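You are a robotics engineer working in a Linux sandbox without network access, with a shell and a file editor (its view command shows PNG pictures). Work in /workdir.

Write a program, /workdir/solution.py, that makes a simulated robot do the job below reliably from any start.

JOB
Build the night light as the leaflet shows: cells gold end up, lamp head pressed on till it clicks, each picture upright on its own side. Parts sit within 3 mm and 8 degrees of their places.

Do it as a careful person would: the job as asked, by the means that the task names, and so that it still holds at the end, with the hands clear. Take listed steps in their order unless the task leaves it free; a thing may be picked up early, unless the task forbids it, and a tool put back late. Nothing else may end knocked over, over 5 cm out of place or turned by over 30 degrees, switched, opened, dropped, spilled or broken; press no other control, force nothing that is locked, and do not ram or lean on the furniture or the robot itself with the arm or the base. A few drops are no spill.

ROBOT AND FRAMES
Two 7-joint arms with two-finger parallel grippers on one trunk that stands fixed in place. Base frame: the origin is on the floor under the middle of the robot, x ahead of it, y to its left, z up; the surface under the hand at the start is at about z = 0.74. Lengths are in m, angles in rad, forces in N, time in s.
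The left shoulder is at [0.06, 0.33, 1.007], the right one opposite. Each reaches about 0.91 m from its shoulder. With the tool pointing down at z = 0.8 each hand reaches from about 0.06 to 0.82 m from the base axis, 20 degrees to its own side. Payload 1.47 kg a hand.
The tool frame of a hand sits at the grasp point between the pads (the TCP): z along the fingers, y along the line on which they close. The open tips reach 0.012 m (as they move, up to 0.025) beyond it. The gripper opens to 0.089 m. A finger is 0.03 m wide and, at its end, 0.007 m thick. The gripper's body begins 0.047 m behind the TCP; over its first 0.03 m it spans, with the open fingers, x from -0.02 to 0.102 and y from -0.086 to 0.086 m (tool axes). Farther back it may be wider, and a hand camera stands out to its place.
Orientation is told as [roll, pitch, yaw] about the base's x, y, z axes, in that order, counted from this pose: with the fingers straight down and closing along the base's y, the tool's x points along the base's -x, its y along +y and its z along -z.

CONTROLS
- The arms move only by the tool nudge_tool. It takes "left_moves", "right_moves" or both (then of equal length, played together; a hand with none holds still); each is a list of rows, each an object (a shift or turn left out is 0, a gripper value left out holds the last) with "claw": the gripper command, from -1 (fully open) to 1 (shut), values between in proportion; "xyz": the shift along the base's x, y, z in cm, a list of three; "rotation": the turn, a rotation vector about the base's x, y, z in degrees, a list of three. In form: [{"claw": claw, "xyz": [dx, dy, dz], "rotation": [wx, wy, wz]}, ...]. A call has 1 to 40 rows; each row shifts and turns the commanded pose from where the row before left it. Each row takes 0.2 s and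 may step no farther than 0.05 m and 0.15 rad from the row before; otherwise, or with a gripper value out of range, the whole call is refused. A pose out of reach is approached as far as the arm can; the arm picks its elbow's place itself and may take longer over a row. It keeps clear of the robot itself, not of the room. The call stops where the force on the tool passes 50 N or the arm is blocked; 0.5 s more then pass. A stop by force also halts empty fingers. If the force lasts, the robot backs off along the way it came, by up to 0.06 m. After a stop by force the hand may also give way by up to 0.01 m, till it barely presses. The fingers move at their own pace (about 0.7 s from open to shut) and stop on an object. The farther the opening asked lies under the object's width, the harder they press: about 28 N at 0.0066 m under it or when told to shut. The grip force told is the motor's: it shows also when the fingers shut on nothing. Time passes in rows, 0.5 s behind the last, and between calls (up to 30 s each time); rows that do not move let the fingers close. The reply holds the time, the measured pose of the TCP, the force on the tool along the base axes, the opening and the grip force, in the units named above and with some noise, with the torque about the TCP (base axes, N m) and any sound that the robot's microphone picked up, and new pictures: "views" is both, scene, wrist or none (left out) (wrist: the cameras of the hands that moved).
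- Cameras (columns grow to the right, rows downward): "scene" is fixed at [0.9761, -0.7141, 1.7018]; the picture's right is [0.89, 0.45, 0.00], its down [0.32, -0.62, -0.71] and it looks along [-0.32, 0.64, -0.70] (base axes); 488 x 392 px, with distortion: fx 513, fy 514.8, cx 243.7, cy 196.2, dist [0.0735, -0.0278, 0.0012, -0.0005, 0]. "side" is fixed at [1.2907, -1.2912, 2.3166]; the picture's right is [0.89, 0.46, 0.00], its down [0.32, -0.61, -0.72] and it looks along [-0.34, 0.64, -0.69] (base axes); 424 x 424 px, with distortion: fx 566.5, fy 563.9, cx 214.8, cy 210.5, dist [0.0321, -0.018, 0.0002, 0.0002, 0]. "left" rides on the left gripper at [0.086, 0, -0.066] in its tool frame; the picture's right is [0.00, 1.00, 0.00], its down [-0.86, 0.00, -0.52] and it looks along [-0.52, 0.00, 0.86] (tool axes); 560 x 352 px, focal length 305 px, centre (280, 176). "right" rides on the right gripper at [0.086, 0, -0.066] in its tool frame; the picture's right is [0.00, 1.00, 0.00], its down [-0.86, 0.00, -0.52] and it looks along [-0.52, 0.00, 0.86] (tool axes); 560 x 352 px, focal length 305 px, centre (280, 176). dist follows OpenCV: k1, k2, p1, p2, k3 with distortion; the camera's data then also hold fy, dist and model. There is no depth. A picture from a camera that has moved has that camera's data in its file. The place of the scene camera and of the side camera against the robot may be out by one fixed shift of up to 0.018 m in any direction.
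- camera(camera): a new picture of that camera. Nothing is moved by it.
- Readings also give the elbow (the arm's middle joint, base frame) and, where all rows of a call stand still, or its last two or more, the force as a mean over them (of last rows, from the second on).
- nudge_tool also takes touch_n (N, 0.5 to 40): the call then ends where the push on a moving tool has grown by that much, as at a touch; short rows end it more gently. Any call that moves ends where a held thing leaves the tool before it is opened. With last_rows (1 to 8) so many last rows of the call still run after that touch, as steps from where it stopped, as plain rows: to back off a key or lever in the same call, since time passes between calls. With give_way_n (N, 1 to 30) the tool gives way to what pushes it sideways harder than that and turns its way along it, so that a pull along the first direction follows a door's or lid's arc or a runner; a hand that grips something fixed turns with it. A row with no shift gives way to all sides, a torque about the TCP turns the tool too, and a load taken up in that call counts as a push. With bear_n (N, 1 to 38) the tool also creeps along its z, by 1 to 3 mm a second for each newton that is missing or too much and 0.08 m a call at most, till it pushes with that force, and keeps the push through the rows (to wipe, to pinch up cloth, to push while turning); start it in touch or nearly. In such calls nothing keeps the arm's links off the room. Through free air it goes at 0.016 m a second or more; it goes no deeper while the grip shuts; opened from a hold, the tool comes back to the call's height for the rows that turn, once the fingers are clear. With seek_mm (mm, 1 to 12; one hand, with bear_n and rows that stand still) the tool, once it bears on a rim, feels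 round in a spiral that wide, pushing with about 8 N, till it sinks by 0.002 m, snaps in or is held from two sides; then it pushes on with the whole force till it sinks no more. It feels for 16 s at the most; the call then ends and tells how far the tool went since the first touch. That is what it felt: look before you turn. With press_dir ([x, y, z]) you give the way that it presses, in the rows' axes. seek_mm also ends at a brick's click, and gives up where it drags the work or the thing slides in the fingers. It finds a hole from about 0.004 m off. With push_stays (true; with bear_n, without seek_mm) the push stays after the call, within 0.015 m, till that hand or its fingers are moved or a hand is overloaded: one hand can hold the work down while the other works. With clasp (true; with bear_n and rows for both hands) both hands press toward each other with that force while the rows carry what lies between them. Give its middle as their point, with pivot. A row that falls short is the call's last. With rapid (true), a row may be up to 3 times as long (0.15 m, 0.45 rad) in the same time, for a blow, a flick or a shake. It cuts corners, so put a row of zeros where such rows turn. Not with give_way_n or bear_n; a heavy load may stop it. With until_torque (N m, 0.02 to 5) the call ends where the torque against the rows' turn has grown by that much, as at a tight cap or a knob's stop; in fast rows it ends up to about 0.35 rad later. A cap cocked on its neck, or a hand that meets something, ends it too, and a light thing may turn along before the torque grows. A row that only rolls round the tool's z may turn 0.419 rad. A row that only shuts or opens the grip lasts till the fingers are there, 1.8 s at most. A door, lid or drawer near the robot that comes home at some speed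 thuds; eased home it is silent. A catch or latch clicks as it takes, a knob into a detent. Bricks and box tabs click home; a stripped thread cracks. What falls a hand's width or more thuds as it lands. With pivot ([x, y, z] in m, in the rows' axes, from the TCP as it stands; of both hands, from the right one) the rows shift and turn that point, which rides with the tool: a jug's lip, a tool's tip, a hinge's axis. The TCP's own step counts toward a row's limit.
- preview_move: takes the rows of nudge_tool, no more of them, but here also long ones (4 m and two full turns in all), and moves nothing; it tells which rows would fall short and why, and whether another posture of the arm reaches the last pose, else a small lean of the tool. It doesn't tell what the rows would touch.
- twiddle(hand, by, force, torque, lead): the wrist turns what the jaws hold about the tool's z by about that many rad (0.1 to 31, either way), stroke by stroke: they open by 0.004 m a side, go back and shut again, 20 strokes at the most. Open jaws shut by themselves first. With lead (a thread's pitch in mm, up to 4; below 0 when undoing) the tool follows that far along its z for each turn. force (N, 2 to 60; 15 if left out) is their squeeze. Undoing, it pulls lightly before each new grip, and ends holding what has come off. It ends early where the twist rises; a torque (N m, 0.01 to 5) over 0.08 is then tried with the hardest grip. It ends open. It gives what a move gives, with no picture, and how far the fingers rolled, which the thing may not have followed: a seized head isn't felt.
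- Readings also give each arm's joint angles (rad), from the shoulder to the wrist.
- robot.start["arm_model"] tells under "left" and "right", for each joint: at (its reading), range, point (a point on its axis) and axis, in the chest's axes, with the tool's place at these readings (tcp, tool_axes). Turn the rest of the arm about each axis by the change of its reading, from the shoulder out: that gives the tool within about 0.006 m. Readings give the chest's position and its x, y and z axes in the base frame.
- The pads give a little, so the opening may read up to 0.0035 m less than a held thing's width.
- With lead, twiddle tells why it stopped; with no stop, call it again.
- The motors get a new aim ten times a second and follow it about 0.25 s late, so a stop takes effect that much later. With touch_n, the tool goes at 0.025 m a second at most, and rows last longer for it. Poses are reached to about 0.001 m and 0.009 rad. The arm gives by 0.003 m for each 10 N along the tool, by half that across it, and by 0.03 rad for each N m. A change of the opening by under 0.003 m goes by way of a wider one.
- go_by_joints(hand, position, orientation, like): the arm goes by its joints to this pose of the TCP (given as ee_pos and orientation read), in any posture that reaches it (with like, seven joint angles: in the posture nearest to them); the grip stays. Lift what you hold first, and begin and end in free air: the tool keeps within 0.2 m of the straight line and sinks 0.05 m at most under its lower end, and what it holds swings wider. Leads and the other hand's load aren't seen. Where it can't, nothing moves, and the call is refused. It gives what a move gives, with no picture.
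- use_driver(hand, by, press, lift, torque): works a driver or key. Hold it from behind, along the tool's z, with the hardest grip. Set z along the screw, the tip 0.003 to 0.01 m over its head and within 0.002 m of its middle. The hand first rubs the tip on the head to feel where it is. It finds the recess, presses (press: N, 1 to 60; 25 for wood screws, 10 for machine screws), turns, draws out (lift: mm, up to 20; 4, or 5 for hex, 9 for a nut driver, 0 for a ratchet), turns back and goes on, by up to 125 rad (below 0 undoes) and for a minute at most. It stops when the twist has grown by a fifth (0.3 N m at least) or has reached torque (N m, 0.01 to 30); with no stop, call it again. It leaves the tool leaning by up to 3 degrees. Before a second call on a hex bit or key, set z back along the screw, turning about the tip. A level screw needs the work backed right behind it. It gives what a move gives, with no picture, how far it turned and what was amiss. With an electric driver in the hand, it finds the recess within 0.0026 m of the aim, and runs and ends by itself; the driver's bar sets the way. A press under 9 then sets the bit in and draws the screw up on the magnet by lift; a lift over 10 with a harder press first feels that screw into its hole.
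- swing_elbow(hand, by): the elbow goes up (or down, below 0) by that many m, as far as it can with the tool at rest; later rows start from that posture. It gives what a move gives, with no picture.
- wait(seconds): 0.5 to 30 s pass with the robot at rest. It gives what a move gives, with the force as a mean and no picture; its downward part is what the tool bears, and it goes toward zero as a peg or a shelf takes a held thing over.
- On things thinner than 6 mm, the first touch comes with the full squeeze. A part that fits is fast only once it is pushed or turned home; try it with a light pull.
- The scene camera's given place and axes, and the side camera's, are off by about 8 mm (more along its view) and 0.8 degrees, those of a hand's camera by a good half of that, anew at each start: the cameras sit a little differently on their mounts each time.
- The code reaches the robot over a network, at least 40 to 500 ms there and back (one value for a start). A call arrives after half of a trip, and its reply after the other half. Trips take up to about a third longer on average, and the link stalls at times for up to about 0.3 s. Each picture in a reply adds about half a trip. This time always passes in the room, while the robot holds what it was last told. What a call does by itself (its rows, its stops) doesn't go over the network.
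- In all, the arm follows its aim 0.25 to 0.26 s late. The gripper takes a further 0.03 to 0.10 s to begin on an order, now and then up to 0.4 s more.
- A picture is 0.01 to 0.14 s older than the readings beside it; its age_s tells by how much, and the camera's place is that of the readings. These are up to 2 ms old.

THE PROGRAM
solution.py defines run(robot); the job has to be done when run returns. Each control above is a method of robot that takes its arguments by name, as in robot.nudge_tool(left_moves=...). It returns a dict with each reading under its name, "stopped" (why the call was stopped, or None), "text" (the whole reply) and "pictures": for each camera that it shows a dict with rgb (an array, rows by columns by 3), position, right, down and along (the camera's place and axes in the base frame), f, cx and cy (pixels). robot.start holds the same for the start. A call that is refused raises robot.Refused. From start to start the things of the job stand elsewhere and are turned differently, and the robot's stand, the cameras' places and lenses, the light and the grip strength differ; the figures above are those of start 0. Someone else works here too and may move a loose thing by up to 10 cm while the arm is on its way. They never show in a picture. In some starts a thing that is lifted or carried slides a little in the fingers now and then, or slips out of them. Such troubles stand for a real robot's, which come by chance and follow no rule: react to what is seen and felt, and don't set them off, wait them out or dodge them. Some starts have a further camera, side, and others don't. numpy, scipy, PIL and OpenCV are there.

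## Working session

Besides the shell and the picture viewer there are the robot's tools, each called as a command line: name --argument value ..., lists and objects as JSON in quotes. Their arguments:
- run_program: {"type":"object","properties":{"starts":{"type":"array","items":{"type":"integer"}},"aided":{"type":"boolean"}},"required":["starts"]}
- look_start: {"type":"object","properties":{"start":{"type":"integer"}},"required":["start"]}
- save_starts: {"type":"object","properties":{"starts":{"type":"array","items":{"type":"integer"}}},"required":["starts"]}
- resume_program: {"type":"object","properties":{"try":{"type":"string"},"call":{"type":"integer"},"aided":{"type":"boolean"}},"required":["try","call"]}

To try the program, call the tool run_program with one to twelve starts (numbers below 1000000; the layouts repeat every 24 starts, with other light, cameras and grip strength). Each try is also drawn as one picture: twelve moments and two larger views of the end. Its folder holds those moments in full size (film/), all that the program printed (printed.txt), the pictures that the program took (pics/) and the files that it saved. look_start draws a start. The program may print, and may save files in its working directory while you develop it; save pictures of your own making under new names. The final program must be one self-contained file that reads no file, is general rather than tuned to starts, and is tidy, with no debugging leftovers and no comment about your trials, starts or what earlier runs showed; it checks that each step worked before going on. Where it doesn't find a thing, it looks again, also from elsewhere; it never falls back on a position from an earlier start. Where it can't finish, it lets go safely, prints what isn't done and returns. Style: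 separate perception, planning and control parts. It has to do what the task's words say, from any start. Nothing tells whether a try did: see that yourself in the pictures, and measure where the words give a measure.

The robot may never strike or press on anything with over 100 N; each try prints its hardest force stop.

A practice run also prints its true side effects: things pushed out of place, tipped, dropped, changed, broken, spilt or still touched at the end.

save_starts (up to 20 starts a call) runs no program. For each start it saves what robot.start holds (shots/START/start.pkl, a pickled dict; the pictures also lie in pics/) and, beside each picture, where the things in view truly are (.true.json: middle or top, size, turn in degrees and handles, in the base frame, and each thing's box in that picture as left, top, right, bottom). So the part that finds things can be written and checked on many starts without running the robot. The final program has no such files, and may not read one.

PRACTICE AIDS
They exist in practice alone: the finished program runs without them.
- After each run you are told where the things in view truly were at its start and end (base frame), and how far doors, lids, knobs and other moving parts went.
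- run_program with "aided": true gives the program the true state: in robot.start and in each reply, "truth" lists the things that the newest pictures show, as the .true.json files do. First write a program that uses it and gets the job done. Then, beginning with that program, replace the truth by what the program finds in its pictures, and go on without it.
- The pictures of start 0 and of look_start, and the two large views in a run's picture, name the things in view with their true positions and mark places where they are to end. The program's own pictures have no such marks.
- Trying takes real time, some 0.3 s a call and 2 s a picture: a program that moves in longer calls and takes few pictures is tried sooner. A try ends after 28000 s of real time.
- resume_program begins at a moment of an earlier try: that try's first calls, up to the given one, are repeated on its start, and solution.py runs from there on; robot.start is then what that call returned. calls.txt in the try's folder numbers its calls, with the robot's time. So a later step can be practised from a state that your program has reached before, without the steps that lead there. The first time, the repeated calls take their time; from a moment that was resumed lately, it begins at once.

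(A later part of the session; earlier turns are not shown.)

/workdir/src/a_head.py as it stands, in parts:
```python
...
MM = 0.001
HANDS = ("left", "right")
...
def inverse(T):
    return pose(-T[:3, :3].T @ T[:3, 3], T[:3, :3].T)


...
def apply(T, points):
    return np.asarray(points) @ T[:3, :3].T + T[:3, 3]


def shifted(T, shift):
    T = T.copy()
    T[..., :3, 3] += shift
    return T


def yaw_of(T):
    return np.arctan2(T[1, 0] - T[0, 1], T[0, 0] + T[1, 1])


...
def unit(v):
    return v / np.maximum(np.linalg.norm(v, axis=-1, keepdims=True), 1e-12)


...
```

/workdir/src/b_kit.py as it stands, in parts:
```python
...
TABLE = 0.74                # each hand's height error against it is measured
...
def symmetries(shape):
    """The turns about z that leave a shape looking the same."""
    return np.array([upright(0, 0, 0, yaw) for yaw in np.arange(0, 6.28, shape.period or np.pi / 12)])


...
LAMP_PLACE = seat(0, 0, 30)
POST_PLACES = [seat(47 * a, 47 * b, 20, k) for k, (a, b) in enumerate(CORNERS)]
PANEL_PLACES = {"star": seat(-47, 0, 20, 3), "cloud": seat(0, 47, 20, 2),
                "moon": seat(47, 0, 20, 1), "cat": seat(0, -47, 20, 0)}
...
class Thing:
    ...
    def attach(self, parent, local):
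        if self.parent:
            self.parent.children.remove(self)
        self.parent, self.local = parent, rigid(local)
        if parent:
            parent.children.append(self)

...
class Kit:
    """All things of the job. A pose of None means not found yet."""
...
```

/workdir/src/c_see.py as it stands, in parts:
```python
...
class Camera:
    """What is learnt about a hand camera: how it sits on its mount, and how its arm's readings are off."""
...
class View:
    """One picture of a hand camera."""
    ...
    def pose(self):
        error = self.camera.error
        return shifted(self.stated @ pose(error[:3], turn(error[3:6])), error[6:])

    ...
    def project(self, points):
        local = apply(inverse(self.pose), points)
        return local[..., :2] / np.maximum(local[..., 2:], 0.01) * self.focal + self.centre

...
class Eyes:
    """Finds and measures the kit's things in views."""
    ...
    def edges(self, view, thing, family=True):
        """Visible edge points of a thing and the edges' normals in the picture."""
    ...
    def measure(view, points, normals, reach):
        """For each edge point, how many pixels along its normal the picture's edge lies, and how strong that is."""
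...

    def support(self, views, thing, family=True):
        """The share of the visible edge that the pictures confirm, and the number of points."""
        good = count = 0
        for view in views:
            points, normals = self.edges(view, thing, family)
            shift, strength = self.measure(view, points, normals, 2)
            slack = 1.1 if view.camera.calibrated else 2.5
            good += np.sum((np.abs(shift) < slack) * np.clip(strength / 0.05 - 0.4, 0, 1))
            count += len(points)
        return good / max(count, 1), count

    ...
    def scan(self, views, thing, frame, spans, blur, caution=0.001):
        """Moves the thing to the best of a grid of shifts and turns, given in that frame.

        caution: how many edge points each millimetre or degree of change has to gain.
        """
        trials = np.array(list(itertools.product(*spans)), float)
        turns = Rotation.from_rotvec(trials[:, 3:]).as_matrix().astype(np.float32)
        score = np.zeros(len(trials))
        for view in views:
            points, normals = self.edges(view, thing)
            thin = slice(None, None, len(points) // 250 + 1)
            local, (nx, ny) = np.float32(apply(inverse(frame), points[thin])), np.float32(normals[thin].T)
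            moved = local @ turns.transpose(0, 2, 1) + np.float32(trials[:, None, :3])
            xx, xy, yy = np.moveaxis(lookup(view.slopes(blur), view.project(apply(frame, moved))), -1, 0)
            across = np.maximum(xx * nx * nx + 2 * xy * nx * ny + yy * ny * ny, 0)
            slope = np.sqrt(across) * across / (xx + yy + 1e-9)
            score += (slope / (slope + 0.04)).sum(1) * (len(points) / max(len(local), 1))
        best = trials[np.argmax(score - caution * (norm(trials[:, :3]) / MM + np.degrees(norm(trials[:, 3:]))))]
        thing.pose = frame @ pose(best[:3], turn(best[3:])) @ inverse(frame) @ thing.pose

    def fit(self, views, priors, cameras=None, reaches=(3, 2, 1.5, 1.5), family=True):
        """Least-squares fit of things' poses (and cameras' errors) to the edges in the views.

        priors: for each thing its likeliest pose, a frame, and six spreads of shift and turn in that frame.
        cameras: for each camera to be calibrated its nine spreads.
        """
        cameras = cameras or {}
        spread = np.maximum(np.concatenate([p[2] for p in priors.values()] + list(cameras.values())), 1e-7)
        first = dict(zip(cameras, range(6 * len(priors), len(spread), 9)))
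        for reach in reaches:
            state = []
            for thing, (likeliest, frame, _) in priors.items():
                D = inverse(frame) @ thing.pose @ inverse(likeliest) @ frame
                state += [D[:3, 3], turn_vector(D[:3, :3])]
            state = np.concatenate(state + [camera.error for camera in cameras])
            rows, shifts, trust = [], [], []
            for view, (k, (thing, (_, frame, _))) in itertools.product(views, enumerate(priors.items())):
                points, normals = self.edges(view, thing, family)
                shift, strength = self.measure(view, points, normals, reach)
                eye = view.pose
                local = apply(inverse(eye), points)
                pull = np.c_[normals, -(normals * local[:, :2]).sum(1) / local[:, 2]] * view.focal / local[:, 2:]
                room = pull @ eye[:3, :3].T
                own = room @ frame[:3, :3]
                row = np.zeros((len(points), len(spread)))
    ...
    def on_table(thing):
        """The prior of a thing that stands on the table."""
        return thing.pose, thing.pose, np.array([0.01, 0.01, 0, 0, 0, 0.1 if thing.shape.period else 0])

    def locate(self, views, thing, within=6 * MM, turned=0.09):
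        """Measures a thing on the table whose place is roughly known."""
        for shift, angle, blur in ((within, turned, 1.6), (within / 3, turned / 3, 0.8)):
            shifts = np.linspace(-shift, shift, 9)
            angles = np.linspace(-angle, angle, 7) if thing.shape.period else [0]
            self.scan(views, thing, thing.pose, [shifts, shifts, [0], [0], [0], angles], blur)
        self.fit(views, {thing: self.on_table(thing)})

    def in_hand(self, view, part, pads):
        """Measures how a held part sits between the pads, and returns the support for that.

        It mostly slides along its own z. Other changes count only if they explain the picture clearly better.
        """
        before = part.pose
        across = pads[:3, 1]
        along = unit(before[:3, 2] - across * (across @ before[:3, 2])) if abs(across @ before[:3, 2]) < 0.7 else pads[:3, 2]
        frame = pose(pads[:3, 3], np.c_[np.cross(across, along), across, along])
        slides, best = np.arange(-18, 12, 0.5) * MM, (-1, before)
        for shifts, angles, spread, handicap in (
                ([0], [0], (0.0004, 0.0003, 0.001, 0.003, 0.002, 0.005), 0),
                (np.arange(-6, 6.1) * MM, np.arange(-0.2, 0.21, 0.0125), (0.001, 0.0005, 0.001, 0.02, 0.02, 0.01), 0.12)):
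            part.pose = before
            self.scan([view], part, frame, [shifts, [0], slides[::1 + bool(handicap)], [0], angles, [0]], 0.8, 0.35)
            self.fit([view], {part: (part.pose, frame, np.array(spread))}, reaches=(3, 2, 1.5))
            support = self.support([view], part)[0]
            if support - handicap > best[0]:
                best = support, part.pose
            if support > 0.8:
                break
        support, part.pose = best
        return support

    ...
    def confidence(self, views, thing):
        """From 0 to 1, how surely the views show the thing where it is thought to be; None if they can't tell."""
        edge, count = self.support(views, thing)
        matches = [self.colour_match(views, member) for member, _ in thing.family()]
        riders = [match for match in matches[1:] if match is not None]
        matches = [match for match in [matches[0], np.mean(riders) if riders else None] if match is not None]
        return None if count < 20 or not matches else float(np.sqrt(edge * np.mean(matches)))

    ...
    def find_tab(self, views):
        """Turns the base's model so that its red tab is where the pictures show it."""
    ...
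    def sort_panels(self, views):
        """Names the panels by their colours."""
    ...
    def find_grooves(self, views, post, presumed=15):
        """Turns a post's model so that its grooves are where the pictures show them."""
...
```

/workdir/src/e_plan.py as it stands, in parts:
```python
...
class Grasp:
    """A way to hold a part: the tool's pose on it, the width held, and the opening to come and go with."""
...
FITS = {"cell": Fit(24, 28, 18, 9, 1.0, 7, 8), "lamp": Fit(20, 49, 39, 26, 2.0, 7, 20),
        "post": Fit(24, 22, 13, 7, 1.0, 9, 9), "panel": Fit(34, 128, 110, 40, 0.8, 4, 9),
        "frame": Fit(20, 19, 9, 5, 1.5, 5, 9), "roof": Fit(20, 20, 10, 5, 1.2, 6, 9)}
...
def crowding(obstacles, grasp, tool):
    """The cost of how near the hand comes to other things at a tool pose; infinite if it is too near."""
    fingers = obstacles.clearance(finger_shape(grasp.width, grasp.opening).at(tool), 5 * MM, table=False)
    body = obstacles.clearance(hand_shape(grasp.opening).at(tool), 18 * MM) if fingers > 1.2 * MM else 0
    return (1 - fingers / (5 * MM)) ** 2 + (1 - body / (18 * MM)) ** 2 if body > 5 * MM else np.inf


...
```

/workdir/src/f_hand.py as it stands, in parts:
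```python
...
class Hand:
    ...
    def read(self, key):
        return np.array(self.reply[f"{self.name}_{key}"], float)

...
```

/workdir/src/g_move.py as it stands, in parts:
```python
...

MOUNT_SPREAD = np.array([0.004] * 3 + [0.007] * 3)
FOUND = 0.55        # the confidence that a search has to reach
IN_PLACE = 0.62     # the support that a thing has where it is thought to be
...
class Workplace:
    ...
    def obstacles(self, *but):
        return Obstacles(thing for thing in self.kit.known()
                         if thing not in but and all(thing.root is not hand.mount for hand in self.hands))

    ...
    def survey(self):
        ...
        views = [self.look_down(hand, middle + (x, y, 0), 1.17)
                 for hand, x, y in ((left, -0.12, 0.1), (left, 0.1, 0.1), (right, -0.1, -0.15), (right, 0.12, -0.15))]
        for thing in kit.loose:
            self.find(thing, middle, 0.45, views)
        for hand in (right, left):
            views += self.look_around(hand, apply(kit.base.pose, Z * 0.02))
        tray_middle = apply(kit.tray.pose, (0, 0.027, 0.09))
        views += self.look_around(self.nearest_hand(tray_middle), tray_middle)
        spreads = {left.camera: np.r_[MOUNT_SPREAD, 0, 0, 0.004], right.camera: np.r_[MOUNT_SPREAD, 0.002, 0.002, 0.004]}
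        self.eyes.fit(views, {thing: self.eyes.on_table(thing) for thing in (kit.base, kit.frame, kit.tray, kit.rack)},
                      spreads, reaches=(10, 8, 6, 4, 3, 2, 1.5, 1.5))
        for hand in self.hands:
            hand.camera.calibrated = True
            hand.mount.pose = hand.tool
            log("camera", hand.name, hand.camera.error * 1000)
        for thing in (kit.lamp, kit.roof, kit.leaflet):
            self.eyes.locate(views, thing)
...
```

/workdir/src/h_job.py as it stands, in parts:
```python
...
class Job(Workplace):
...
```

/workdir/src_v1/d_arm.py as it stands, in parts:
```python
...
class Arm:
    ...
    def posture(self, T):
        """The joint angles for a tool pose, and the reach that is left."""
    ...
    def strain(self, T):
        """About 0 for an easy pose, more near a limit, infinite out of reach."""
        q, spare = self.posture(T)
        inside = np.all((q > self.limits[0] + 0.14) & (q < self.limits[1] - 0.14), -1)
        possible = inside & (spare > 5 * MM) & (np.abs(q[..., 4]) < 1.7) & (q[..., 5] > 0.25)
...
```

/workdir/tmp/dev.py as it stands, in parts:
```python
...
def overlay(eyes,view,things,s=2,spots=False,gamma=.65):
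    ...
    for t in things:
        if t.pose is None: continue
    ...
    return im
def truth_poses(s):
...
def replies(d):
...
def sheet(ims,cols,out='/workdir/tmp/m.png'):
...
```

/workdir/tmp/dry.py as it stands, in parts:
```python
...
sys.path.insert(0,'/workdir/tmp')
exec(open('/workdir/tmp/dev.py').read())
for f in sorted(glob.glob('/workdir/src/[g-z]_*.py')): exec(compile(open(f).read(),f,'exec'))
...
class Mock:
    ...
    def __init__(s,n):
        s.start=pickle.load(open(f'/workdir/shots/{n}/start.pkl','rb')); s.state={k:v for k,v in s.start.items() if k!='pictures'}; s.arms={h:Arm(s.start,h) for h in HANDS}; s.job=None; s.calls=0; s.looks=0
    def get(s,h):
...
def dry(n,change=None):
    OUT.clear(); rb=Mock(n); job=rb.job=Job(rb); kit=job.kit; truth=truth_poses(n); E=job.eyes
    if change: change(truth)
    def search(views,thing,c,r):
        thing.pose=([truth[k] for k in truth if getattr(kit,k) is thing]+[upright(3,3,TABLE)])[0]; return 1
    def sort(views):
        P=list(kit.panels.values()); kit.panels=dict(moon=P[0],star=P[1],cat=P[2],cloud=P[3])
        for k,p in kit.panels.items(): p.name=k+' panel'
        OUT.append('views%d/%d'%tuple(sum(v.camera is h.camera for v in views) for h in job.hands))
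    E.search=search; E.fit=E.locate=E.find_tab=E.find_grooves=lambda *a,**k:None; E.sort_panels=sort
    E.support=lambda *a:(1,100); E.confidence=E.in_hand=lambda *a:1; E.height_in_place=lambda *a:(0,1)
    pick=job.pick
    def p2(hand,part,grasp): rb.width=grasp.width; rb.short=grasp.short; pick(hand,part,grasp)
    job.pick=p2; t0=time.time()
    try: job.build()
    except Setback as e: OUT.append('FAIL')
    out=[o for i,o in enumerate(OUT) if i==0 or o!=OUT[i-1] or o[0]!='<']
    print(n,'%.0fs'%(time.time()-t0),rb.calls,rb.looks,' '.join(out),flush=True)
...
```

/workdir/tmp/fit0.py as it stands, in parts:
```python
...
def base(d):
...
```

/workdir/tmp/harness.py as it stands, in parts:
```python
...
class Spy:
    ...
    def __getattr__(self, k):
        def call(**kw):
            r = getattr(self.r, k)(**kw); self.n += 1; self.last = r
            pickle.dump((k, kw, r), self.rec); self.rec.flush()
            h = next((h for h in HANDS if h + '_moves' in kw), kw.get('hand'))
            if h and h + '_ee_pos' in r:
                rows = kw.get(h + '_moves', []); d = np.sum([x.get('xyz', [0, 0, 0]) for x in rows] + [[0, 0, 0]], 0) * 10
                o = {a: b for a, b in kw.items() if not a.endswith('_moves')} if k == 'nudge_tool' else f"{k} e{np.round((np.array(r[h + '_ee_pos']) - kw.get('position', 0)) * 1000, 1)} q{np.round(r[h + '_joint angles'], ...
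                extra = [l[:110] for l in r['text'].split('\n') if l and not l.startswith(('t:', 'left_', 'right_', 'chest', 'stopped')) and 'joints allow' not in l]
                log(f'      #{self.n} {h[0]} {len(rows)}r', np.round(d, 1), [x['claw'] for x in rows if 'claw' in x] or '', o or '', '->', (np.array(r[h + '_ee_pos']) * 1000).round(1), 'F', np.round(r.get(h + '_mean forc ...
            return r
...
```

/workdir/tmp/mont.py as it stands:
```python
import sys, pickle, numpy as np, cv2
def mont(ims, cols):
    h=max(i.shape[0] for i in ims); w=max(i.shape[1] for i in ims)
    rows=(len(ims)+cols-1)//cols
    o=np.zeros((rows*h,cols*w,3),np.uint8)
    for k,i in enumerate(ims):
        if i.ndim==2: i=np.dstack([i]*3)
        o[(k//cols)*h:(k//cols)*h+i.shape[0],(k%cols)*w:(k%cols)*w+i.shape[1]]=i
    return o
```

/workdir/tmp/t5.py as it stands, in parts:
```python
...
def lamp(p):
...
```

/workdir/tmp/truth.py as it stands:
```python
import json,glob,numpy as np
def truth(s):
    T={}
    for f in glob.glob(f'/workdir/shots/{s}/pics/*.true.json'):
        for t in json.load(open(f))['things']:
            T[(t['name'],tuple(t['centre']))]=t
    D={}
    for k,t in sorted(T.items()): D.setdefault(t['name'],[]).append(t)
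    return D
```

```bash
cd /workdir && cat > tmp/sv.py <<'E'
"""extracts the survey pictures of runs: tmp/sv/NAME.pkl"""
exec(open('/workdir/tmp/dev.py').read())
os.makedirs('/workdir/tmp/sv',exist_ok=True)
for d in sys.argv[1:]:
    L=open(f'/workdir/runs/{d}/log.txt').read().split('\ntab')[0]
    n=int(re.findall(r'#(\d+) ',L)[-1]); R=replies(d)[:n+1]; V=[]
    for k,kw,r in R[1:]:
        for h,p in (r.get('pictures') or {}).items(): V.append((h,p,r[h+'_finger_gap']))
    st={k:v for k,v in R[0][2].items()}
    pickle.dump(dict(start=st,views=V),open(f'/workdir/tmp/sv/{d}.pkl','wb')); print(d,n,''.join(h[0] for h,_,_ in V))
E
python3 tmp/sv.py 011_start0 011_start2 011_start20 011_start7 012_start100 012_start101 012_start102 012_start103
cat > tmp/t16.py <<'E'
exec(open('/workdir/tmp/dev.py').read())
def log(*a): pass
def load(d):
    D=pickle.load(open(f'/workdir/tmp/sv/{d}.pkl','rb')); kit=Kit(); eyes=Eyes(kit); cams={h:Camera() for h in HANDS}
    views=[View(p,cams[h],round(g,4)) for h,p,g in D['views']]; names=[h[0] for h,_,_ in D['views']]
    cache=f'/workdir/tmp/sv/{d}.rough'
    if os.path.exists(cache):
        for t,T in zip(kit.loose,pickle.load(open(cache,'rb'))): t.pose=T
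    else:
        scene=D['start']['pictures']['scene']; middle = scene["position"] + scene["along"] * (TABLE + 0.04 - scene["position"][2]) / scene["along"][2]
        print('conf',[round(eyes.search(views[:4],t,middle,.45),2) for t in kit.loose])
        pickle.dump([t.pose for t in kit.loose],open(cache,'wb'))
    return kit,eyes,cams,views,names
def table(kit,eyes,views,names,things):
    for t in things:
        print('%-13s'%t.name,' '.join('%s%3.0f'%(n,100*s) if c>40 else n+'  -' for n,(s,c) in zip(names,[eyes.support([v],t) for v in views])))
def errs(d,kit):
    tr=truth_poses(int(d.split('start')[1])); return ' '.join('%s(%.1f %.1f)'%(k,*((getattr(kit,k).pose-tr[k])[:2,3]*1000)) for k in ('base','frame','tray','rack') if k in tr)
if __name__=='__main__':
  for d in sys.argv[1:]:
    kit,eyes,cams,views,names=load(d); things=(kit.base, kit.frame, kit.tray, kit.rack)
    print(d,'rough',errs(d,kit))
    MS=np.array([0.004] * 3 + [0.007] * 3)
    spreads = {cams['left']: np.r_[MS, 0, 0, 0.004], cams['right']: np.r_[MS, 0.002, 0.002, 0.004]}
    eyes.fit(views, {thing: eyes.on_table(thing) for thing in things}, spreads, reaches=(10, 8, 6, 4, 3, 2, 1.5, 1.5))
    for h in HANDS: cams[h].calibrated=True; print(h,cams[h].error*1000)
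    print(errs(d,kit)); table(kit,eyes,views,names,things)
E
python3 tmp/t16.py 012_start102 012_start103 012_start100
```

```text
011_start0 25 llrrrrrlll
011_start2 25 llrrrrrlll
011_start20 25 llrrrrrlll
011_start7 25 llrrrrrlll
012_start100 32 llrrrrrllllll
012_start101 31 llrrrrrllllll
012_start102 31 llrrrrrllllll
012_start103 32 llrrrrrllllll
conf [0.8, 0.74, 0.83, 0.83, 0.92, 0.84, 0.85]
012_start102 rough base(6.4 0.3) frame(6.8 1.1) tray(7.7 -0.0) rack(5.0 -2.2)
left [ 1.464 -7.811  6.766  3.431 -4.095  9.635 -0.    -0.    13.739]
right [-1.933  2.285  0.602 -0.784  2.171 -7.148  0.948  1.255  1.508]
base(4.4 1.4) frame(4.5 1.2) tray(4.1 0.4) rack(4.0 -0.1)
base          l 79 l 76 r 83 r 79 r 27 r 81 r 45 l 78 l  9 l 15 l 92 l 12 l 49
top frame     l 87 l  - r 88 r  - r 63 r 92 r  - l  - l 16 l 36 l  - l 13 l 57
post holder   l 89 l 92 r 94 r 93 r 40 r 94 r  - l 79 l 17 l 18 l 94 l 36 l 30
panel holder  l  - l 95 r 95 r 98 r  - r  - r 56 l 96 l  - l 58 l  - l  - l 36
conf [0.79, 0.86, 0.87, 0.84, 0.98, 0.87, 0.83]
012_start103 rough base(-2.5 1.2) frame(-2.3 0.3) tray(-3.2 -1.4) rack(-1.8 -8.4)
left [-2.553 -4.236 -1.291 -1.08   0.005  2.184 -0.    -0.     0.192]
right [-2.738  0.569  5.21  11.216 -7.527  0.079  1.974  1.217  0.802]
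base(1.3 1.9) frame(1.4 2.1) tray(0.7 0.3) rack(0.9 0.5)
base          l 81 l 73 r 77 r 67 r 25 r 72 r 46 l 81 l 74 l 74 l  - l 79 l100
top frame     l 93 l 97 r 89 r 95 r 37 r 67 r  - l 99 l 87 l  - l 98 l 97 l100
post holder   l 95 l 94 r 88 r 83 r 43 r  - r  - l 90 l 85 l  - l 93 l 92 l 97
panel holder  l 91 l  - r 91 r 97 r  - r 73 r 66 l 86 l  - l100 l  - l  - l100
conf [0.81, 0.92, 0.8, 0.83, 0.84, 0.76, 0.91]
012_start100 rough base(2.0 -2.2) frame(3.0 -3.6) tray(-0.1 -4.8) rack(-1.1 -5.1)
left [-3.378  1.114  9.322 -1.932 -4.256 -5.828  0.    -0.     0.195]
right [-0.434  0.886 -4.558 -4.535  0.713  9.398 -0.74   0.457  1.538]
base(-0.6 0.3) frame(-0.5 0.6) tray(-0.4 -1.0) rack(-0.8 -0.6)
base          l 81 l 75 r 83 r 96 r 81 r 80 r 80 l 79 l 76 l 69 l100 l 67 l 73
top frame     l 85 l  - r 99 r  - r 90 r 93 r  - l  - l 84 l 87 l  - l 92 l 99
post holder   l 88 l 75 r 94 r 92 r 94 r 94 r 96 l 84 l 84 l 85 l 92 l 89 l 87
panel holder  l  - l 99 r 93 r 99 r  - r 93 r 99 l100 l  - l  - l  - l  - l  -
```

```bash
cd /workdir && python3 - <<'E'
s=open('src/c_see.py').read()
s=s.replace('''    def fit(self, views, priors, cameras=None, reaches=(3, 2, 1.5, 1.5), family=True):
        """Least-squares fit of things' poses (and cameras' errors) to the edges in the views.

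        priors: for each thing its likeliest pose, a frame, and six spreads of shift and turn in that frame.
        cameras: for each camera to be calibrated its nine spreads.
        """''','''    def fit(self, views, priors, cameras=None, reaches=(3, 2, 1.5, 1.5), sightings=None):
        """Least-squares fit of things' poses (and cameras' errors) to the edges in the views.

        priors: for each thing its likeliest pose, a frame, and six spreads of shift and turn in that frame.
        cameras: for each camera to be calibrated its nine spreads.
        sightings: for pairs of a view and a thing, a pose in the camera's frame to fit to instead of the picture.
        """''')
s=s.replace('''                points, normals = self.edges(view, thing, family)
                shift, strength = self.measure(view, points, normals, reach)
                eye = view.pose
''','''                if sightings is not None and (view, thing) not in sightings:
                    continue
                eye, (points, normals) = view.pose, self.edges(view, thing)
                if sightings is None:
                    shift, strength = self.measure(view, points, normals, reach)
                else:
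                    sighted = view.project(apply(eye @ sightings[view, thing] @ inverse(thing.pose), points))
                    shift, strength = ((sighted - view.project(points)) * normals).sum(1), np.ones(len(points))
''')
s=s.replace('''            rows, shifts, trust = [], [], []
            for view, (k''','''            rows, shifts, trust = [np.zeros((0, len(spread)))], [[]], [[]]
            for view, (k''')
s=s.replace('''    def in_hand(self, view, part, pads):''','''    def sighting(self, view, thing):
        """The thing's pose in the camera's frame, by this view alone; None if that does not show it well."""
        before, eye = thing.pose, view.pose
        sight = unit(before[:3, 3] - eye[:3, 3])
        side = unit(np.cross(eye[:3, 1], sight))
        frame = pose(before[:3, 3], np.c_[side, np.cross(sight, side), sight])
        for reach, count, angles, blur in ((18 * MM, 19, [0], 1.6), (3 * MM, 7, (-0.02, 0, 0.02), 0.8)):
            shifts = np.linspace(-reach, reach, count)
            self.scan([view], thing, frame, [shifts, shifts, 1.5 * shifts[::2], [0], [0], angles], blur)
        self.fit([view], {thing: (thing.pose, frame, np.array([0.003, 0.003, 0.005, 0.02, 0.02, 0.02]))})
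        support, count = self.support([view], thing, slack=1.1)
        log("sighting", thing.name, support, count, (thing.pose - before)[:3, 3] * 1000)
        seen, thing.pose = inverse(eye) @ thing.pose, before
        return seen if support > 0.6 and count > 60 else None

    def calibrate(self, views, things, spreads):
        """Fits the cameras' errors and the things' poses together. Returns the support in the worst view."""
        pairs = [(view, thing) for view in views for thing in things if len(self.edges(view, thing)[0]) > 60]
        sightings = {pair: seen for pair in pairs if (seen := self.sighting(*pair)) is not None}
        for options in ({"reaches": (40, 20, 10, 6), "sightings": sightings}, {}):
            self.fit(views, {thing: self.on_table(thing) for thing in things}, spreads, **options)
        for camera in spreads:
            camera.calibrated = True
        return min(max(self.support([view], thing)[0] for other, thing in pairs if other is view) for view, _ in pairs)

    def in_hand(self, view, part, pads):''')
s=s.replace('''    def support(self, views, thing, family=True):''','''    def support(self, views, thing, slack=None):''')
s=s.replace('''            points, normals = self.edges(view, thing, family)
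            shift, strength = self.measure(view, points, normals, 2)
            slack = 1.1 if view.camera.calibrated else 2.5
            good += np.sum((np.abs(shift) < slack) * np.clip(strength / 0.05 - 0.4, 0, 1))''','''            points, normals = self.edges(view, thing)
            shift, strength = self.measure(view, points, normals, 2)
            close = np.abs(shift) < (slack or (1.1 if view.camera.calibrated else 2.5))
            good += np.sum(close * np.clip(strength / 0.05 - 0.4, 0, 1))''')
open('src/c_see.py','w').write(s)
E
grep -n "family" src/*.py | grep -v "family()" 
cat > tmp/t17.py <<'E'
exec(open('/workdir/tmp/t16.py').read().split("if __name__")[0])
S=[]
def log(*a): S.append(a)
for d in sys.argv[1:]:
    kit,eyes,cams,views,names=load(d); things=(kit.base, kit.frame, kit.tray, kit.rack); S.clear()
    MS=np.array([0.004,.004,.008] + [0.008] * 3); t0=time.time()
    spreads = {cams['left']: np.r_[MS, 0, 0, 0.002], cams['right']: np.r_[MS, 0.002, 0.002, 0.002]}
    w=eyes.calibrate(views,things,spreads)
    print(d,'worst %.2f'%w,'%.0fs'%(time.time()-t0),'sightings',' '.join('%.0f'%(100*a[2]) for a in S))
    for h in HANDS: print('  ',h,cams[h].error*1000)
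    print('  ',errs(d,kit))
    if w<.7: table(kit,eyes,views,names,things)
E
python3 tmp/t17.py 012_start102 012_start103 012_start100 012_start101 & python3 tmp/t17.py 011_start0 011_start2 011_start20 011_start7 > tmp/o2.txt; wait; cat tmp/o2.txt
```

```text
src/b_kit.py:285:    def family(self):
src/c_see.py:167:    def edges(self, view, thing, family=True):
012_start102 worst 0.81 20s sightings 80 90 90 89 92 98 83 92 94 95 78 94 98 82 85 95 80 93 95 82 81 90 97 77 87 95 81 99 87 92 93 67 98 93 74 93 91
   left [ 3.579 -4.207 -6.156  3.702 -2.912 11.007  0.     0.     0.392]
   right [-2.866  4.268  0.419  0.485  1.622 -6.923 -1.321 -0.418  0.829]
   base(0.3 -0.1) frame(0.4 -0.4) tray(0.1 -1.2) rack(-0.4 -1.5)
012_start103 worst 0.71 18s sightings 81 95 97 80 97 94 77 89 89 90 68 77 84 97 80 87 83 74 91 81 81 100 99 76 81 87 82 99 80 94 78 97 92 93 100 97
   left [-2.558 -4.263 -1.269 -1.124  0.019  2.225 -0.     0.     0.22 ]
   right [-4.239 -1.594  4.743 10.962 -6.405 -0.045  0.729 -0.83   0.767]
   base(1.3 1.9) frame(1.4 2.0) tray(0.7 0.3) rack(0.8 0.4)
012_start100 worst 0.84 24s sightings 81 91 88 78 80 99 83 99 93 91 99 93 99 81 91 94 80 91 94 83 97 99 77 79 99 77 56 89 74 87 91 69 100 91 67 87 89 76 99 88
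   left [-3.379  1.103  9.335 -1.96  -4.25  -5.83   0.    -0.     0.205]
   right [-0.428  0.931 -4.615 -4.455  0.698  9.428 -0.738  0.455  1.484]
   base(-0.6 0.3) frame(-0.5 0.6) tray(-0.4 -1.0) rack(-0.8 -0.6)
conf [0.82, 0.89, 0.91, 0.89, 0.97, 0.92, 0.88]
012_start101 worst 0.86 23s sightings 80 85 88 73 90 96 82 90 94 96 76 88 99 81 75 94 81 92 93 100 81 88 79 87 78 67 91 80 87 98 94 64 90 90 81 95 89
   left [-3.454 -2.624  0.757  0.866 10.137  5.173 -0.     0.    -0.741]
   right [-1.152 -1.579 -0.861 -2.744 -2.774 -2.042  1.217 -0.314  1.694]
   base(1.1 1.7) frame(-0.1 1.7) tray(0.2 1.0) rack(0.0 0.2)
conf [0.79, 0.85, 0.72, 0.86, 0.92, 0.78, 0.84]
011_start0 worst 0.92 14s sightings 76 96 92 79 91 99 83 92 94 95 81 90 99 82 100 96 77 94 91 100 80 83 81 72 81 97 93 79 82
   left [-2.389 -2.537  6.337 -4.967 -0.81  -3.664 -0.     0.    -0.04 ]
   right [ 2.265  3.26  -8.741 -4.456 -5.125  1.986  0.358 -0.708  1.039]
   base(0.0 1.1) frame(1.0 1.2) tray(0.3 0.9) rack(0.6 0.8)
conf [0.84, 0.88, 0.82, 0.9, 0.95, 0.9, 0.88]
011_start2 worst 0.94 17s sightings 81 89 94 80 92 98 83 98 96 96 79 90 99 83 99 97 81 95 90 81 82 81 91 97 77 81 96 73 93 96
   left [-0.455 -2.604 -2.968 -7.973  6.169  2.224 -0.    -0.     0.303]
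   right [ 1.374 -0.934 -3.609  0.234  6.534  7.342  0.278  1.046  1.06 ]
   base(-0.5 1.2) frame(-0.6 1.8) tray(-1.3 0.3) rack(-1.2 -0.2)
conf [0.83, 0.89, 0.76, 0.92, 0.88, 0.86, 0.91]
011_start20 worst 0.95 18s sightings 100 98 92 75 94 99 75 98 94 81 92 98 81 98 96 79 100 93 98 81 99 80 91 96 78 68 92 81 88 91 98
   left [ 2.282  0.569 -4.094  3.439 -2.261  3.561 -0.     0.    -0.08 ]
   right [-1.857  0.872 12.944 -0.698 -8.246 -4.662  0.859 -0.516  0.565]
   base(0.5 2.6) frame(1.6 1.9) tray(0.5 1.3) rack(0.5 0.9)
conf [0.81, 0.91, 0.64, 0.91, 0.87, 0.93, 0.8]
011_start7 worst 0.93 17s sightings 82 86 95 99 100 100 90 100 82 90 89 98 72 97 85 98 81 97 93 81 95 81 99 82 100 96 92 75 100 90 81 98
   left [ 0.139  0.241 -4.182 -5.092 -0.011 -6.877  0.     0.     0.435]
   right [  6.979  -0.797 -11.916  -5.486   2.695  -5.082  -0.992  -0.069   1.152]
   base(-0.2 0.2) frame(-0.0 0.1) tray(-0.7 -1.5) rack(-0.6 -1.3)
```

```bash
cd /workdir && sed -i 's/if w<.7:/if w<.8:/' tmp/t17.py && cat >> tmp/t17.py <<'E'
    if os.environ.get('PIC'): sheet([overlay(eyes,v,things,1.3) for v,n in zip(views,names) if n=='r'],2)
E
PIC=1 python3 tmp/t17.py 012_start103; grep -E '#(1[0-9]|2[0-9]) ' runs/012_start103/log.txt | cut -c1-220
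```

```text
012_start103 worst 0.71 19s sightings 81 95 97 80 97 94 77 89 89 90 68 77 84 97 80 87 83 74 91 81 81 100 99 76 81 87 82 99 80 94 78 97 92 93 100 97
   left [-2.558 -4.263 -1.269 -1.124  0.019  2.225 -0.     0.     0.22 ]
   right [-4.239 -1.594  4.743 10.962 -6.405 -0.045  0.729 -0.83   0.767]
   base(1.3 1.9) frame(1.4 2.0) tray(0.7 0.3) rack(0.8 0.4)
base          l 82 l 73 r 78 r 67 r 80 r 71 r 71 l 81 l 73 l 75 l  - l 79 l100
top frame     l 93 l 97 r 89 r 96 r 88 r 63 r  - l 99 l 87 l  - l 98 l 97 l 99
post holder   l 96 l 94 r 88 r 83 r 84 r  - r  - l 90 l 85 l  - l 93 l 92 l 96
panel holder  l 85 l  - r 91 r 98 r  - r 96 r 93 l 85 l  - l100 l  - l  - l100
      #10 r 1r [0. 0. 0.]  {'views': 'wrist'} -> [ 489.9  -35.1 1069.9] F [ 0.2  0.1 -0.1] g 0.0889  t 20.1 
      #11 r 0r [0 0 0]  go_by_joints e[ 0.8 -0.2  0.5] q[ 0.43  0.43  0.01  1.38 -0.    0.79 -0.01] -> [ 707.5  -30.  1070.6] F [0.2 0.3 0.2] g 0.0889  t 22.2 
      #12 r 1r [0. 0. 0.]  {'views': 'wrist'} -> [ 707.   -30.1 1070.4] F [ 0.  -0.3  0.1] g 0.0889  t 23.1 
      #13 r 0r [0 0 0]  go_by_joints e[-0.2  0.2 -0.1] q[ 0.59  0.43 -0.03  1.77  0.02  0.94  1.86] -> [541.7 -26.3 865.7] F [-0.6  0.   1.2] g 0.0889  t 35 
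      #14 r 1r [0. 0. 0.]  {'views': 'wrist'} -> [542.  -26.3 865.9] F [-0.3  0.3  0. ] g 0.0889  t 36 
      #15 r 0r [0 0 0]  go_by_joints e[-0.1  0.7  0.4] q[ 0.58  0.51  0.01  1.65 -0.01  0.99  0.01] -> [551.4   1.1 866.6] F [-1.  -0.2 -0.4] g 0.0889  t 39.2 
      #16 r 1r [0. 0. 0.]  {'views': 'wrist'} -> [551.3   1.  866.6] F [-0.1 -0.2  0. ] g 0.0889  t 40.2 
      #17 r 0r [0 0 0]  go_by_joints e[-0.2  0.2  0.7] q[ 0.64  0.43 -0.02  1.77  0.01  0.94 -1.88] -> [523.3   0.9 867. ] F [0.6 0.1 0.1] g 0.0889  t 43.4 
      #18 r 1r [0. 0. 0.]  {'views': 'wrist'} -> [523.3   0.9 866.8] F [ 0.1 -0.   0.2] g 0.0889  t 44.4 
      #19 r 0r [0 0 0]  go_by_joints e[-0.3  0.3 -0.4] q[-0.4  -0.62 -0.02  2.24 -0.01  1.52 -0.41] -> [ 329.7 -451.4 1090.8] F [-0.9  0.4 -0.7] g 0.0889  t 47.4 
      #20 l 0r [0 0 0]  go_by_joints e[0.5 0.9 1.1] q[ 0.67  0.46 -0.02  1.72  0.01  0.96 -1.88] -> [523.1 -18.2 865.7] F [ 0.6 -0.8  0. ] g 0.0888  t 50.9 
      #21 l 1r [0. 0. 0.]  {'views': 'wrist'} -> [522.8 -19.3 864.2] F [-0.1 -0.2  0.1] g 0.0888  t 52.6 
      #22 l 0r [0 0 0]  go_by_joints e[0.1 0.  0.3] q[ 0.62  0.55 -0.    1.59  0.    1.01  0.01] -> [551.1 -18.8 864.9] F [ 0.3 -0.1 -0.2] g 0.0888  t 55.8 
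      #23 l 1r [0. 0. 0.]  {'views': 'wrist'} -> [550.9 -18.9 864.7] F [-0.  -0.2  0. ] g 0.0888  t 56.8 
      #24 l 0r [0 0 0]  go_by_joints e[-0.2  0.4 -0.3] q[ 0.6   0.47 -0.01  1.72  0.01  0.96  1.87] -> [541.2   8.  864.7] F [-0.2  0.6  0.9] g 0.0888  t 60 
      #25 l 1r [0. 0. 0.]  {'views': 'wrist'} -> [541.3   7.8 865.2] F [-0.2 -0.2 -0.4] g 0.0888  t 60.9 
      #26 l 1r [ 0.  0. 20.]   -> [542.    7.8 884. ] F [0.3 0.2 0. ] g 0.0888  t 62.2 
      #27 l 0r [0 0 0]  go_by_joints e[ 0.1 -0.5  0.1] q[ 0.25  0.51  0.03  1.44 -0.01  1.19 -1.87] -> [649.3 164.2 935.2] F [-0.1  0.6 -0.1] g 0.0888  t 67.3 
      #28 l 1r [0. 0. 0.]  {'views': 'wrist'} -> [649.3 164.3 935.2] F [ 0.1 -0.1 -0.1] g 0.0888  t 68.2 
      #29 l 0r [0 0 0]  go_by_joints e[ 0.4  0.1 -0.1] q[ 0.25  0.6  -0.    1.3   0.    1.24 -0.  ] -> [675.2 175.1 934.8] F [-0.1 -0.6  0.2] g 0.0888  t 71.4 
```

View /workdir/tmp/m.png

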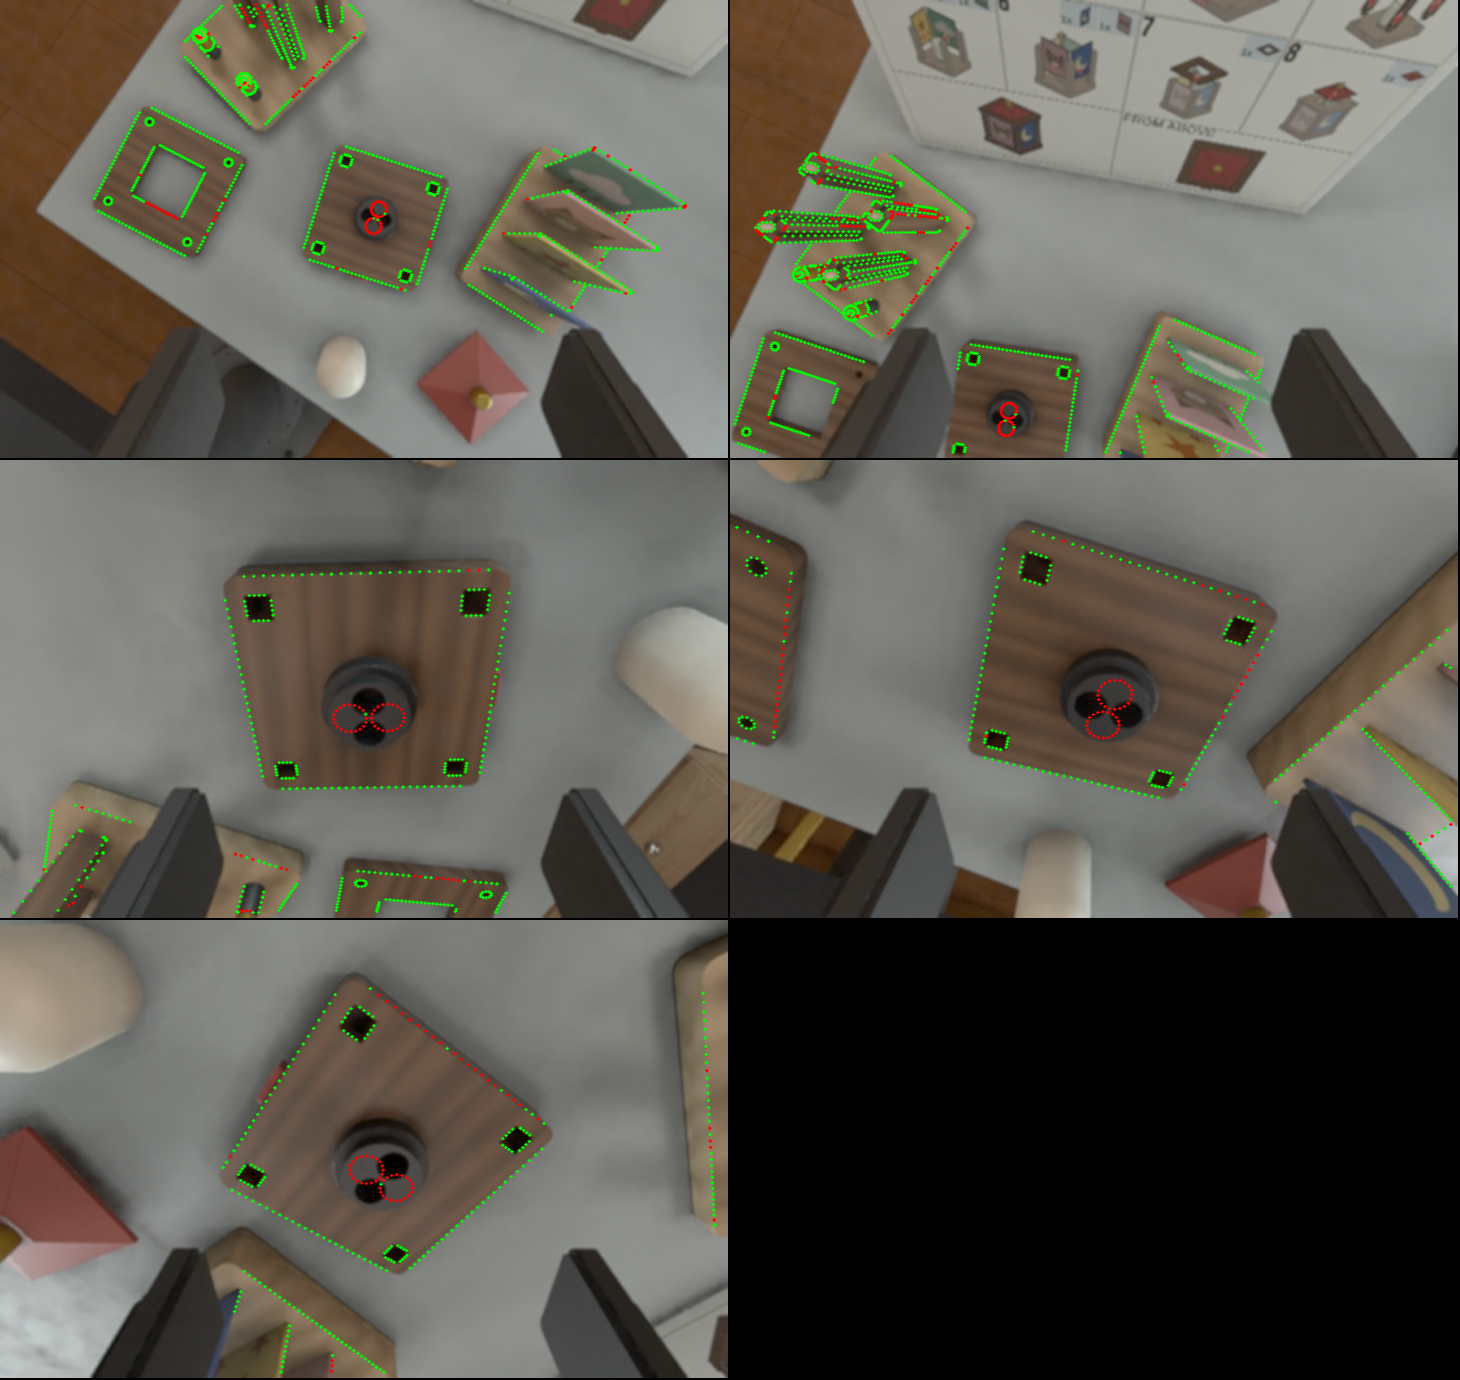

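```bash
cd /workdir && python3 - <<'E'
s=open('src/g_move.py').read()
a=s.index('        spreads = {left.camera'); 
s=s[:a]+'''        spreads = {left.camera: np.r_[MOUNT_SPREAD, 0, 0, 0.002], right.camera: np.r_[MOUNT_SPREAD, 0.002, 0.002, 0.002]}
        marks = kit.base, kit.frame, kit.tray, kit.rack
        for _ in range(3):
            worst = self.eyes.calibrate(views, marks, spreads)
            log("calibrated", worst)
            if worst > IN_PLACE:
                break
        self.eyes.find_tab(views)
        self.eyes.sort_panels(views)
        for post in kit.posts:
            self.eyes.find_grooves(views, post)
        self.eyes.fit(views, {thing: self.eyes.on_table(thing) for thing in marks}, spreads)
        for hand in self.hands:
            hand.mount.pose = hand.tool
            log("camera", hand.name, hand.camera.error * 1000)
        for thing in (kit.lamp, kit.roof, kit.leaflet):
            self.eyes.locate(views, thing, within=9 * MM)
        for thing in kit.loose:
            log("found", thing.name, thing.pose[:3, 3], np.degrees(yaw_of(thing.pose)), self.eyes.confidence(views, thing))
'''
s=s.replace("MOUNT_SPREAD = np.array([0.004] * 3 + [0.007] * 3)","MOUNT_SPREAD = np.array([0.004, 0.004, 0.008, 0.008, 0.008, 0.008])")
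open('src/g_move.py','w').write(s)
s=open('src/c_see.py').read()
s=s.replace('''        log("sighting", thing.name, support, count, (thing.pose - before)[:3, 3] * 1000)\n''','')
open('src/c_see.py','w').write(s)
s=open('tmp/dry.py').read()
s=s.replace("E.confidence=E.in_hand=lambda *a:1","E.confidence=E.in_hand=E.calibrate=lambda *a:1")
open('tmp/dry.py','w').write(s)
E
cat > tmp/t18.py <<'E'
exec(open('/workdir/tmp/dry.py').read().split("if __name__")[0])
n=int(sys.argv[1]); rb=Mock(n); job=rb.job=Job(rb); kit=job.kit; tr=truth_poses(n)
for k,T in tr.items(): getattr(kit,k).pose=T; print(k,T[:2,3],round(np.degrees(yaw_of(T))))
for p,T in zip(kit.posts,POST_PLACES): p.attach(kit.base,T)
kit.lamp.attach(kit.base,LAMP_PLACE)
P=list(kit.panels.values()); kit.panels=dict(moon=P[0],star=P[1],cat=P[2],cloud=P[3])
kit.panels['star'].attach(kit.base,PANEL_PLACES['star'])
part=kit.panels['cloud']; print(part.pose[:3,3], [h.arm.shoulder for h in job.hands]); ob=job.obstacles(part); turns=symmetries(part.shape); fit=FITS['panel']
G=[('face%d'%x,t,Grasp((x, 0, 96), 13, 3, 7, 0, t)) for x in (0,14,24) for t in (0,12,24,35,45,55,65)]+[('edge',t,Grasp((0, 0, 102), 7, 84, 3, 90, t, short=28 + t / 5)) for t in (0,12,24,32,36,40,45,50,55)]
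for nm,t,g in G:
    o=[]
    for h in job.hands:
        pk=part.pose@turns@g.local; pt=shifted(kit.base.pose@PANEL_PLACES['cloud']@turns,Z*g.short)@g.local
        f=lambda T,l: ' '.join('%4.0f/%.1f/%.1f'%(min(h.arm.posture(a)[1],h.arm.posture(shifted(a,Z*l))[1])*1000,min(9.9,h.arm.strain(a)+h.arm.strain(shifted(a,Z*l))),min(9.9,crowding(ob,g,a))) for a in T)
        o.append(f(pk,.04)+' -> '+f(pt,fit.hover-g.short))
    print(nm,t,' | '.join(o))
E
python3 tmp/t18.py 19
```

```text
base [ 0.608 -0.086] -70
frame [0.413 0.007] -42
roof [ 0.671 -0.296] 106
lamp [ 0.554 -0.238] -10
leaflet [0.745 0.131] -43
rack [ 0.804 -0.171] -55
tray [0.559 0.104] -54
[ 0.853 -0.137  0.746] [array([0.06 , 0.33 , 1.007]), array([ 0.06 , -0.33 ,  1.007])]
face0 0 -206/9.9/0.0 -206/9.9/0.0 ->  -32/9.9/0.0  -32/9.9/0.0 | -103/9.9/0.0 -103/9.9/0.0 ->   31/0.1/0.0   31/0.1/0.0
face0 12 -257/9.9/0.0 -156/9.9/0.0 ->   13/0.3/0.0  -77/9.9/0.0 | -124/9.9/0.0  -84/9.9/0.0 ->   27/0.1/0.0   34/0.1/0.0
face0 24 -308/9.9/0.0 -111/9.9/0.0 ->   56/0.0/0.0 -120/9.9/0.0 | -146/9.9/0.0  -67/9.9/0.0 ->   22/0.1/0.0   36/0.1/0.0
face0 35 -352/9.9/0.0  -75/9.9/0.0 ->   90/0.0/0.1 -157/9.9/0.1 | -167/9.9/0.0  -55/9.9/0.0 ->   18/0.2/0.1   37/0.1/0.1
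face0 45 -389/9.9/0.1  -50/9.9/0.1 ->  112/0.1/9.9 -186/9.9/9.9 | -184/9.9/0.1  -47/9.9/0.1 ->   14/0.4/9.9   36/0.1/9.9
face0 55 -423/9.9/0.5  -34/9.9/0.5 ->  126/0.1/9.9 -212/9.9/9.9 | -201/9.9/0.5  -42/9.9/0.5 ->   10/0.6/9.9   36/0.1/9.9
face0 65 -451/9.9/9.9  -27/9.9/9.9 ->  133/9.9/9.9 -233/9.9/9.9 | -216/9.9/9.9  -42/9.9/9.9 ->    7/1.0/9.9   34/0.1/9.9
face14 0 -218/9.9/0.0 -193/9.9/0.0 ->  -21/9.9/0.0  -43/9.9/0.0 | -108/9.9/0.0  -98/9.9/0.0 ->   30/0.1/0.0   32/0.1/0.0
face14 12 -270/9.9/0.0 -144/9.9/0.0 ->   24/0.1/0.0  -88/9.9/0.0 | -130/9.9/0.0  -80/9.9/0.0 ->   25/0.1/0.0   34/0.1/0.0
face14 24 -321/9.9/0.0  -98/9.9/0.0 ->   66/0.0/9.9 -132/9.9/9.9 | -153/9.9/0.0  -64/9.9/0.0 ->   19/0.2/9.9   35/0.1/9.9
face14 35 -365/9.9/0.0  -63/9.9/0.0 ->   99/0.0/9.9 -168/9.9/9.9 | -174/9.9/0.0  -53/9.9/0.0 ->   14/0.4/9.9   34/0.1/9.9
face14 45 -402/9.9/0.0  -38/9.9/0.0 ->  120/0.1/9.9 -198/9.9/9.9 | -192/9.9/0.0  -45/9.9/0.0 ->    9/0.6/9.9   33/0.1/9.9
face14 55 -436/9.9/0.1  -22/9.9/0.1 ->  134/0.1/9.9 -224/9.9/9.9 | -209/9.9/0.1  -40/9.9/0.1 ->    5/0.9/9.9   32/0.1/9.9
face14 65 -465/9.9/0.1  -14/9.9/0.1 ->  142/9.9/9.9 -246/9.9/9.9 | -225/9.9/0.1  -41/9.9/0.1 ->    2/9.9/9.9   30/0.1/9.9
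face24 0 -227/9.9/0.0 -184/9.9/0.0 ->  -14/9.9/9.9  -50/9.9/9.9 | -112/9.9/0.0  -95/9.9/0.0 ->   30/0.1/9.9   32/0.1/9.9
face24 12 -279/9.9/0.0 -135/9.9/0.0 ->   31/0.0/9.9  -96/9.9/9.9 | -135/9.9/0.0  -77/9.9/0.0 ->   23/0.1/9.9   33/0.1/9.9
face24 24 -330/9.9/0.0  -90/9.9/0.0 ->   73/0.0/9.9 -140/9.9/9.9 | -158/9.9/0.0  -62/9.9/0.0 ->   17/0.3/9.9   33/0.1/9.9
face24 35 -374/9.9/0.0  -54/9.9/0.0 ->  105/0.0/9.9 -177/9.9/9.9 | -179/9.9/0.0  -51/9.9/0.0 ->   11/0.5/9.9   32/0.1/9.9
face24 45 -412/9.9/0.0  -29/9.9/0.0 ->  126/0.1/9.9 -207/9.9/9.9 | -198/9.9/0.0  -44/9.9/0.0 ->    6/0.8/9.9   31/0.1/9.9
face24 55 -445/9.9/0.0  -13/9.9/0.0 ->  140/0.1/9.9 -233/9.9/9.9 | -215/9.9/0.0  -39/9.9/0.0 ->    2/9.9/9.9   29/0.1/9.9
face24 65 -474/9.9/0.0   -6/9.9/0.0 ->  148/9.9/9.9 -255/9.9/9.9 | -231/9.9/0.0  -40/9.9/0.0 ->   -2/9.9/9.9   27/0.1/9.9
edge 0 -206/9.9/0.0 -206/9.9/0.0 ->  -32/9.9/0.0  -32/9.9/0.0 | -103/9.9/0.0 -103/9.9/0.0 ->   31/0.0/0.0   31/9.9/0.0
edge 12 -229/9.9/0.0 -184/9.9/0.0 ->    0/9.9/0.0  -64/9.9/0.0 | -155/9.9/0.0  -53/9.9/0.0 ->   86/0.0/0.0  -23/9.9/0.0
edge 24 -253/9.9/0.0 -165/9.9/0.0 ->   30/0.0/0.0  -95/9.9/0.0 | -206/9.9/0.0   -7/9.9/0.0 ->  140/0.1/0.0  -74/9.9/0.0
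edge 32 -269/9.9/0.0 -154/9.9/0.0 ->   47/0.1/0.0 -115/9.9/0.0 | -238/9.9/0.0   19/0.2/0.0 ->  174/9.9/0.0 -106/9.9/0.0
edge 36 -277/9.9/0.0 -149/9.9/0.0 ->   55/0.1/0.0 -124/9.9/0.0 | -253/9.9/0.0   31/0.0/0.0 ->  189/9.9/0.0 -121/9.9/0.0
edge 40 -284/9.9/0.0 -145/9.9/0.0 ->   62/0.1/0.0 -133/9.9/0.0 | -269/9.9/0.0   40/0.1/0.0 ->  141/9.9/0.0 -135/9.9/0.0
edge 45 -294/9.9/0.0 -140/9.9/0.0 ->   70/0.1/0.0 -143/9.9/0.0 | -287/9.9/0.0   46/0.4/0.0 ->  115/9.9/0.0 -152/9.9/0.0
edge 50 -302/9.9/0.0 -136/9.9/0.2 ->   77/0.1/0.0 -152/9.9/0.0 | -304/9.9/0.0   46/0.6/0.2 ->  123/9.9/0.0 -168/9.9/0.0
edge 55 -311/9.9/0.0 -133/9.9/9.9 ->   82/0.1/0.0 -161/9.9/0.0 | -320/9.9/0.0   43/0.7/9.9 ->  131/9.9/0.0 -183/9.9/0.0
```

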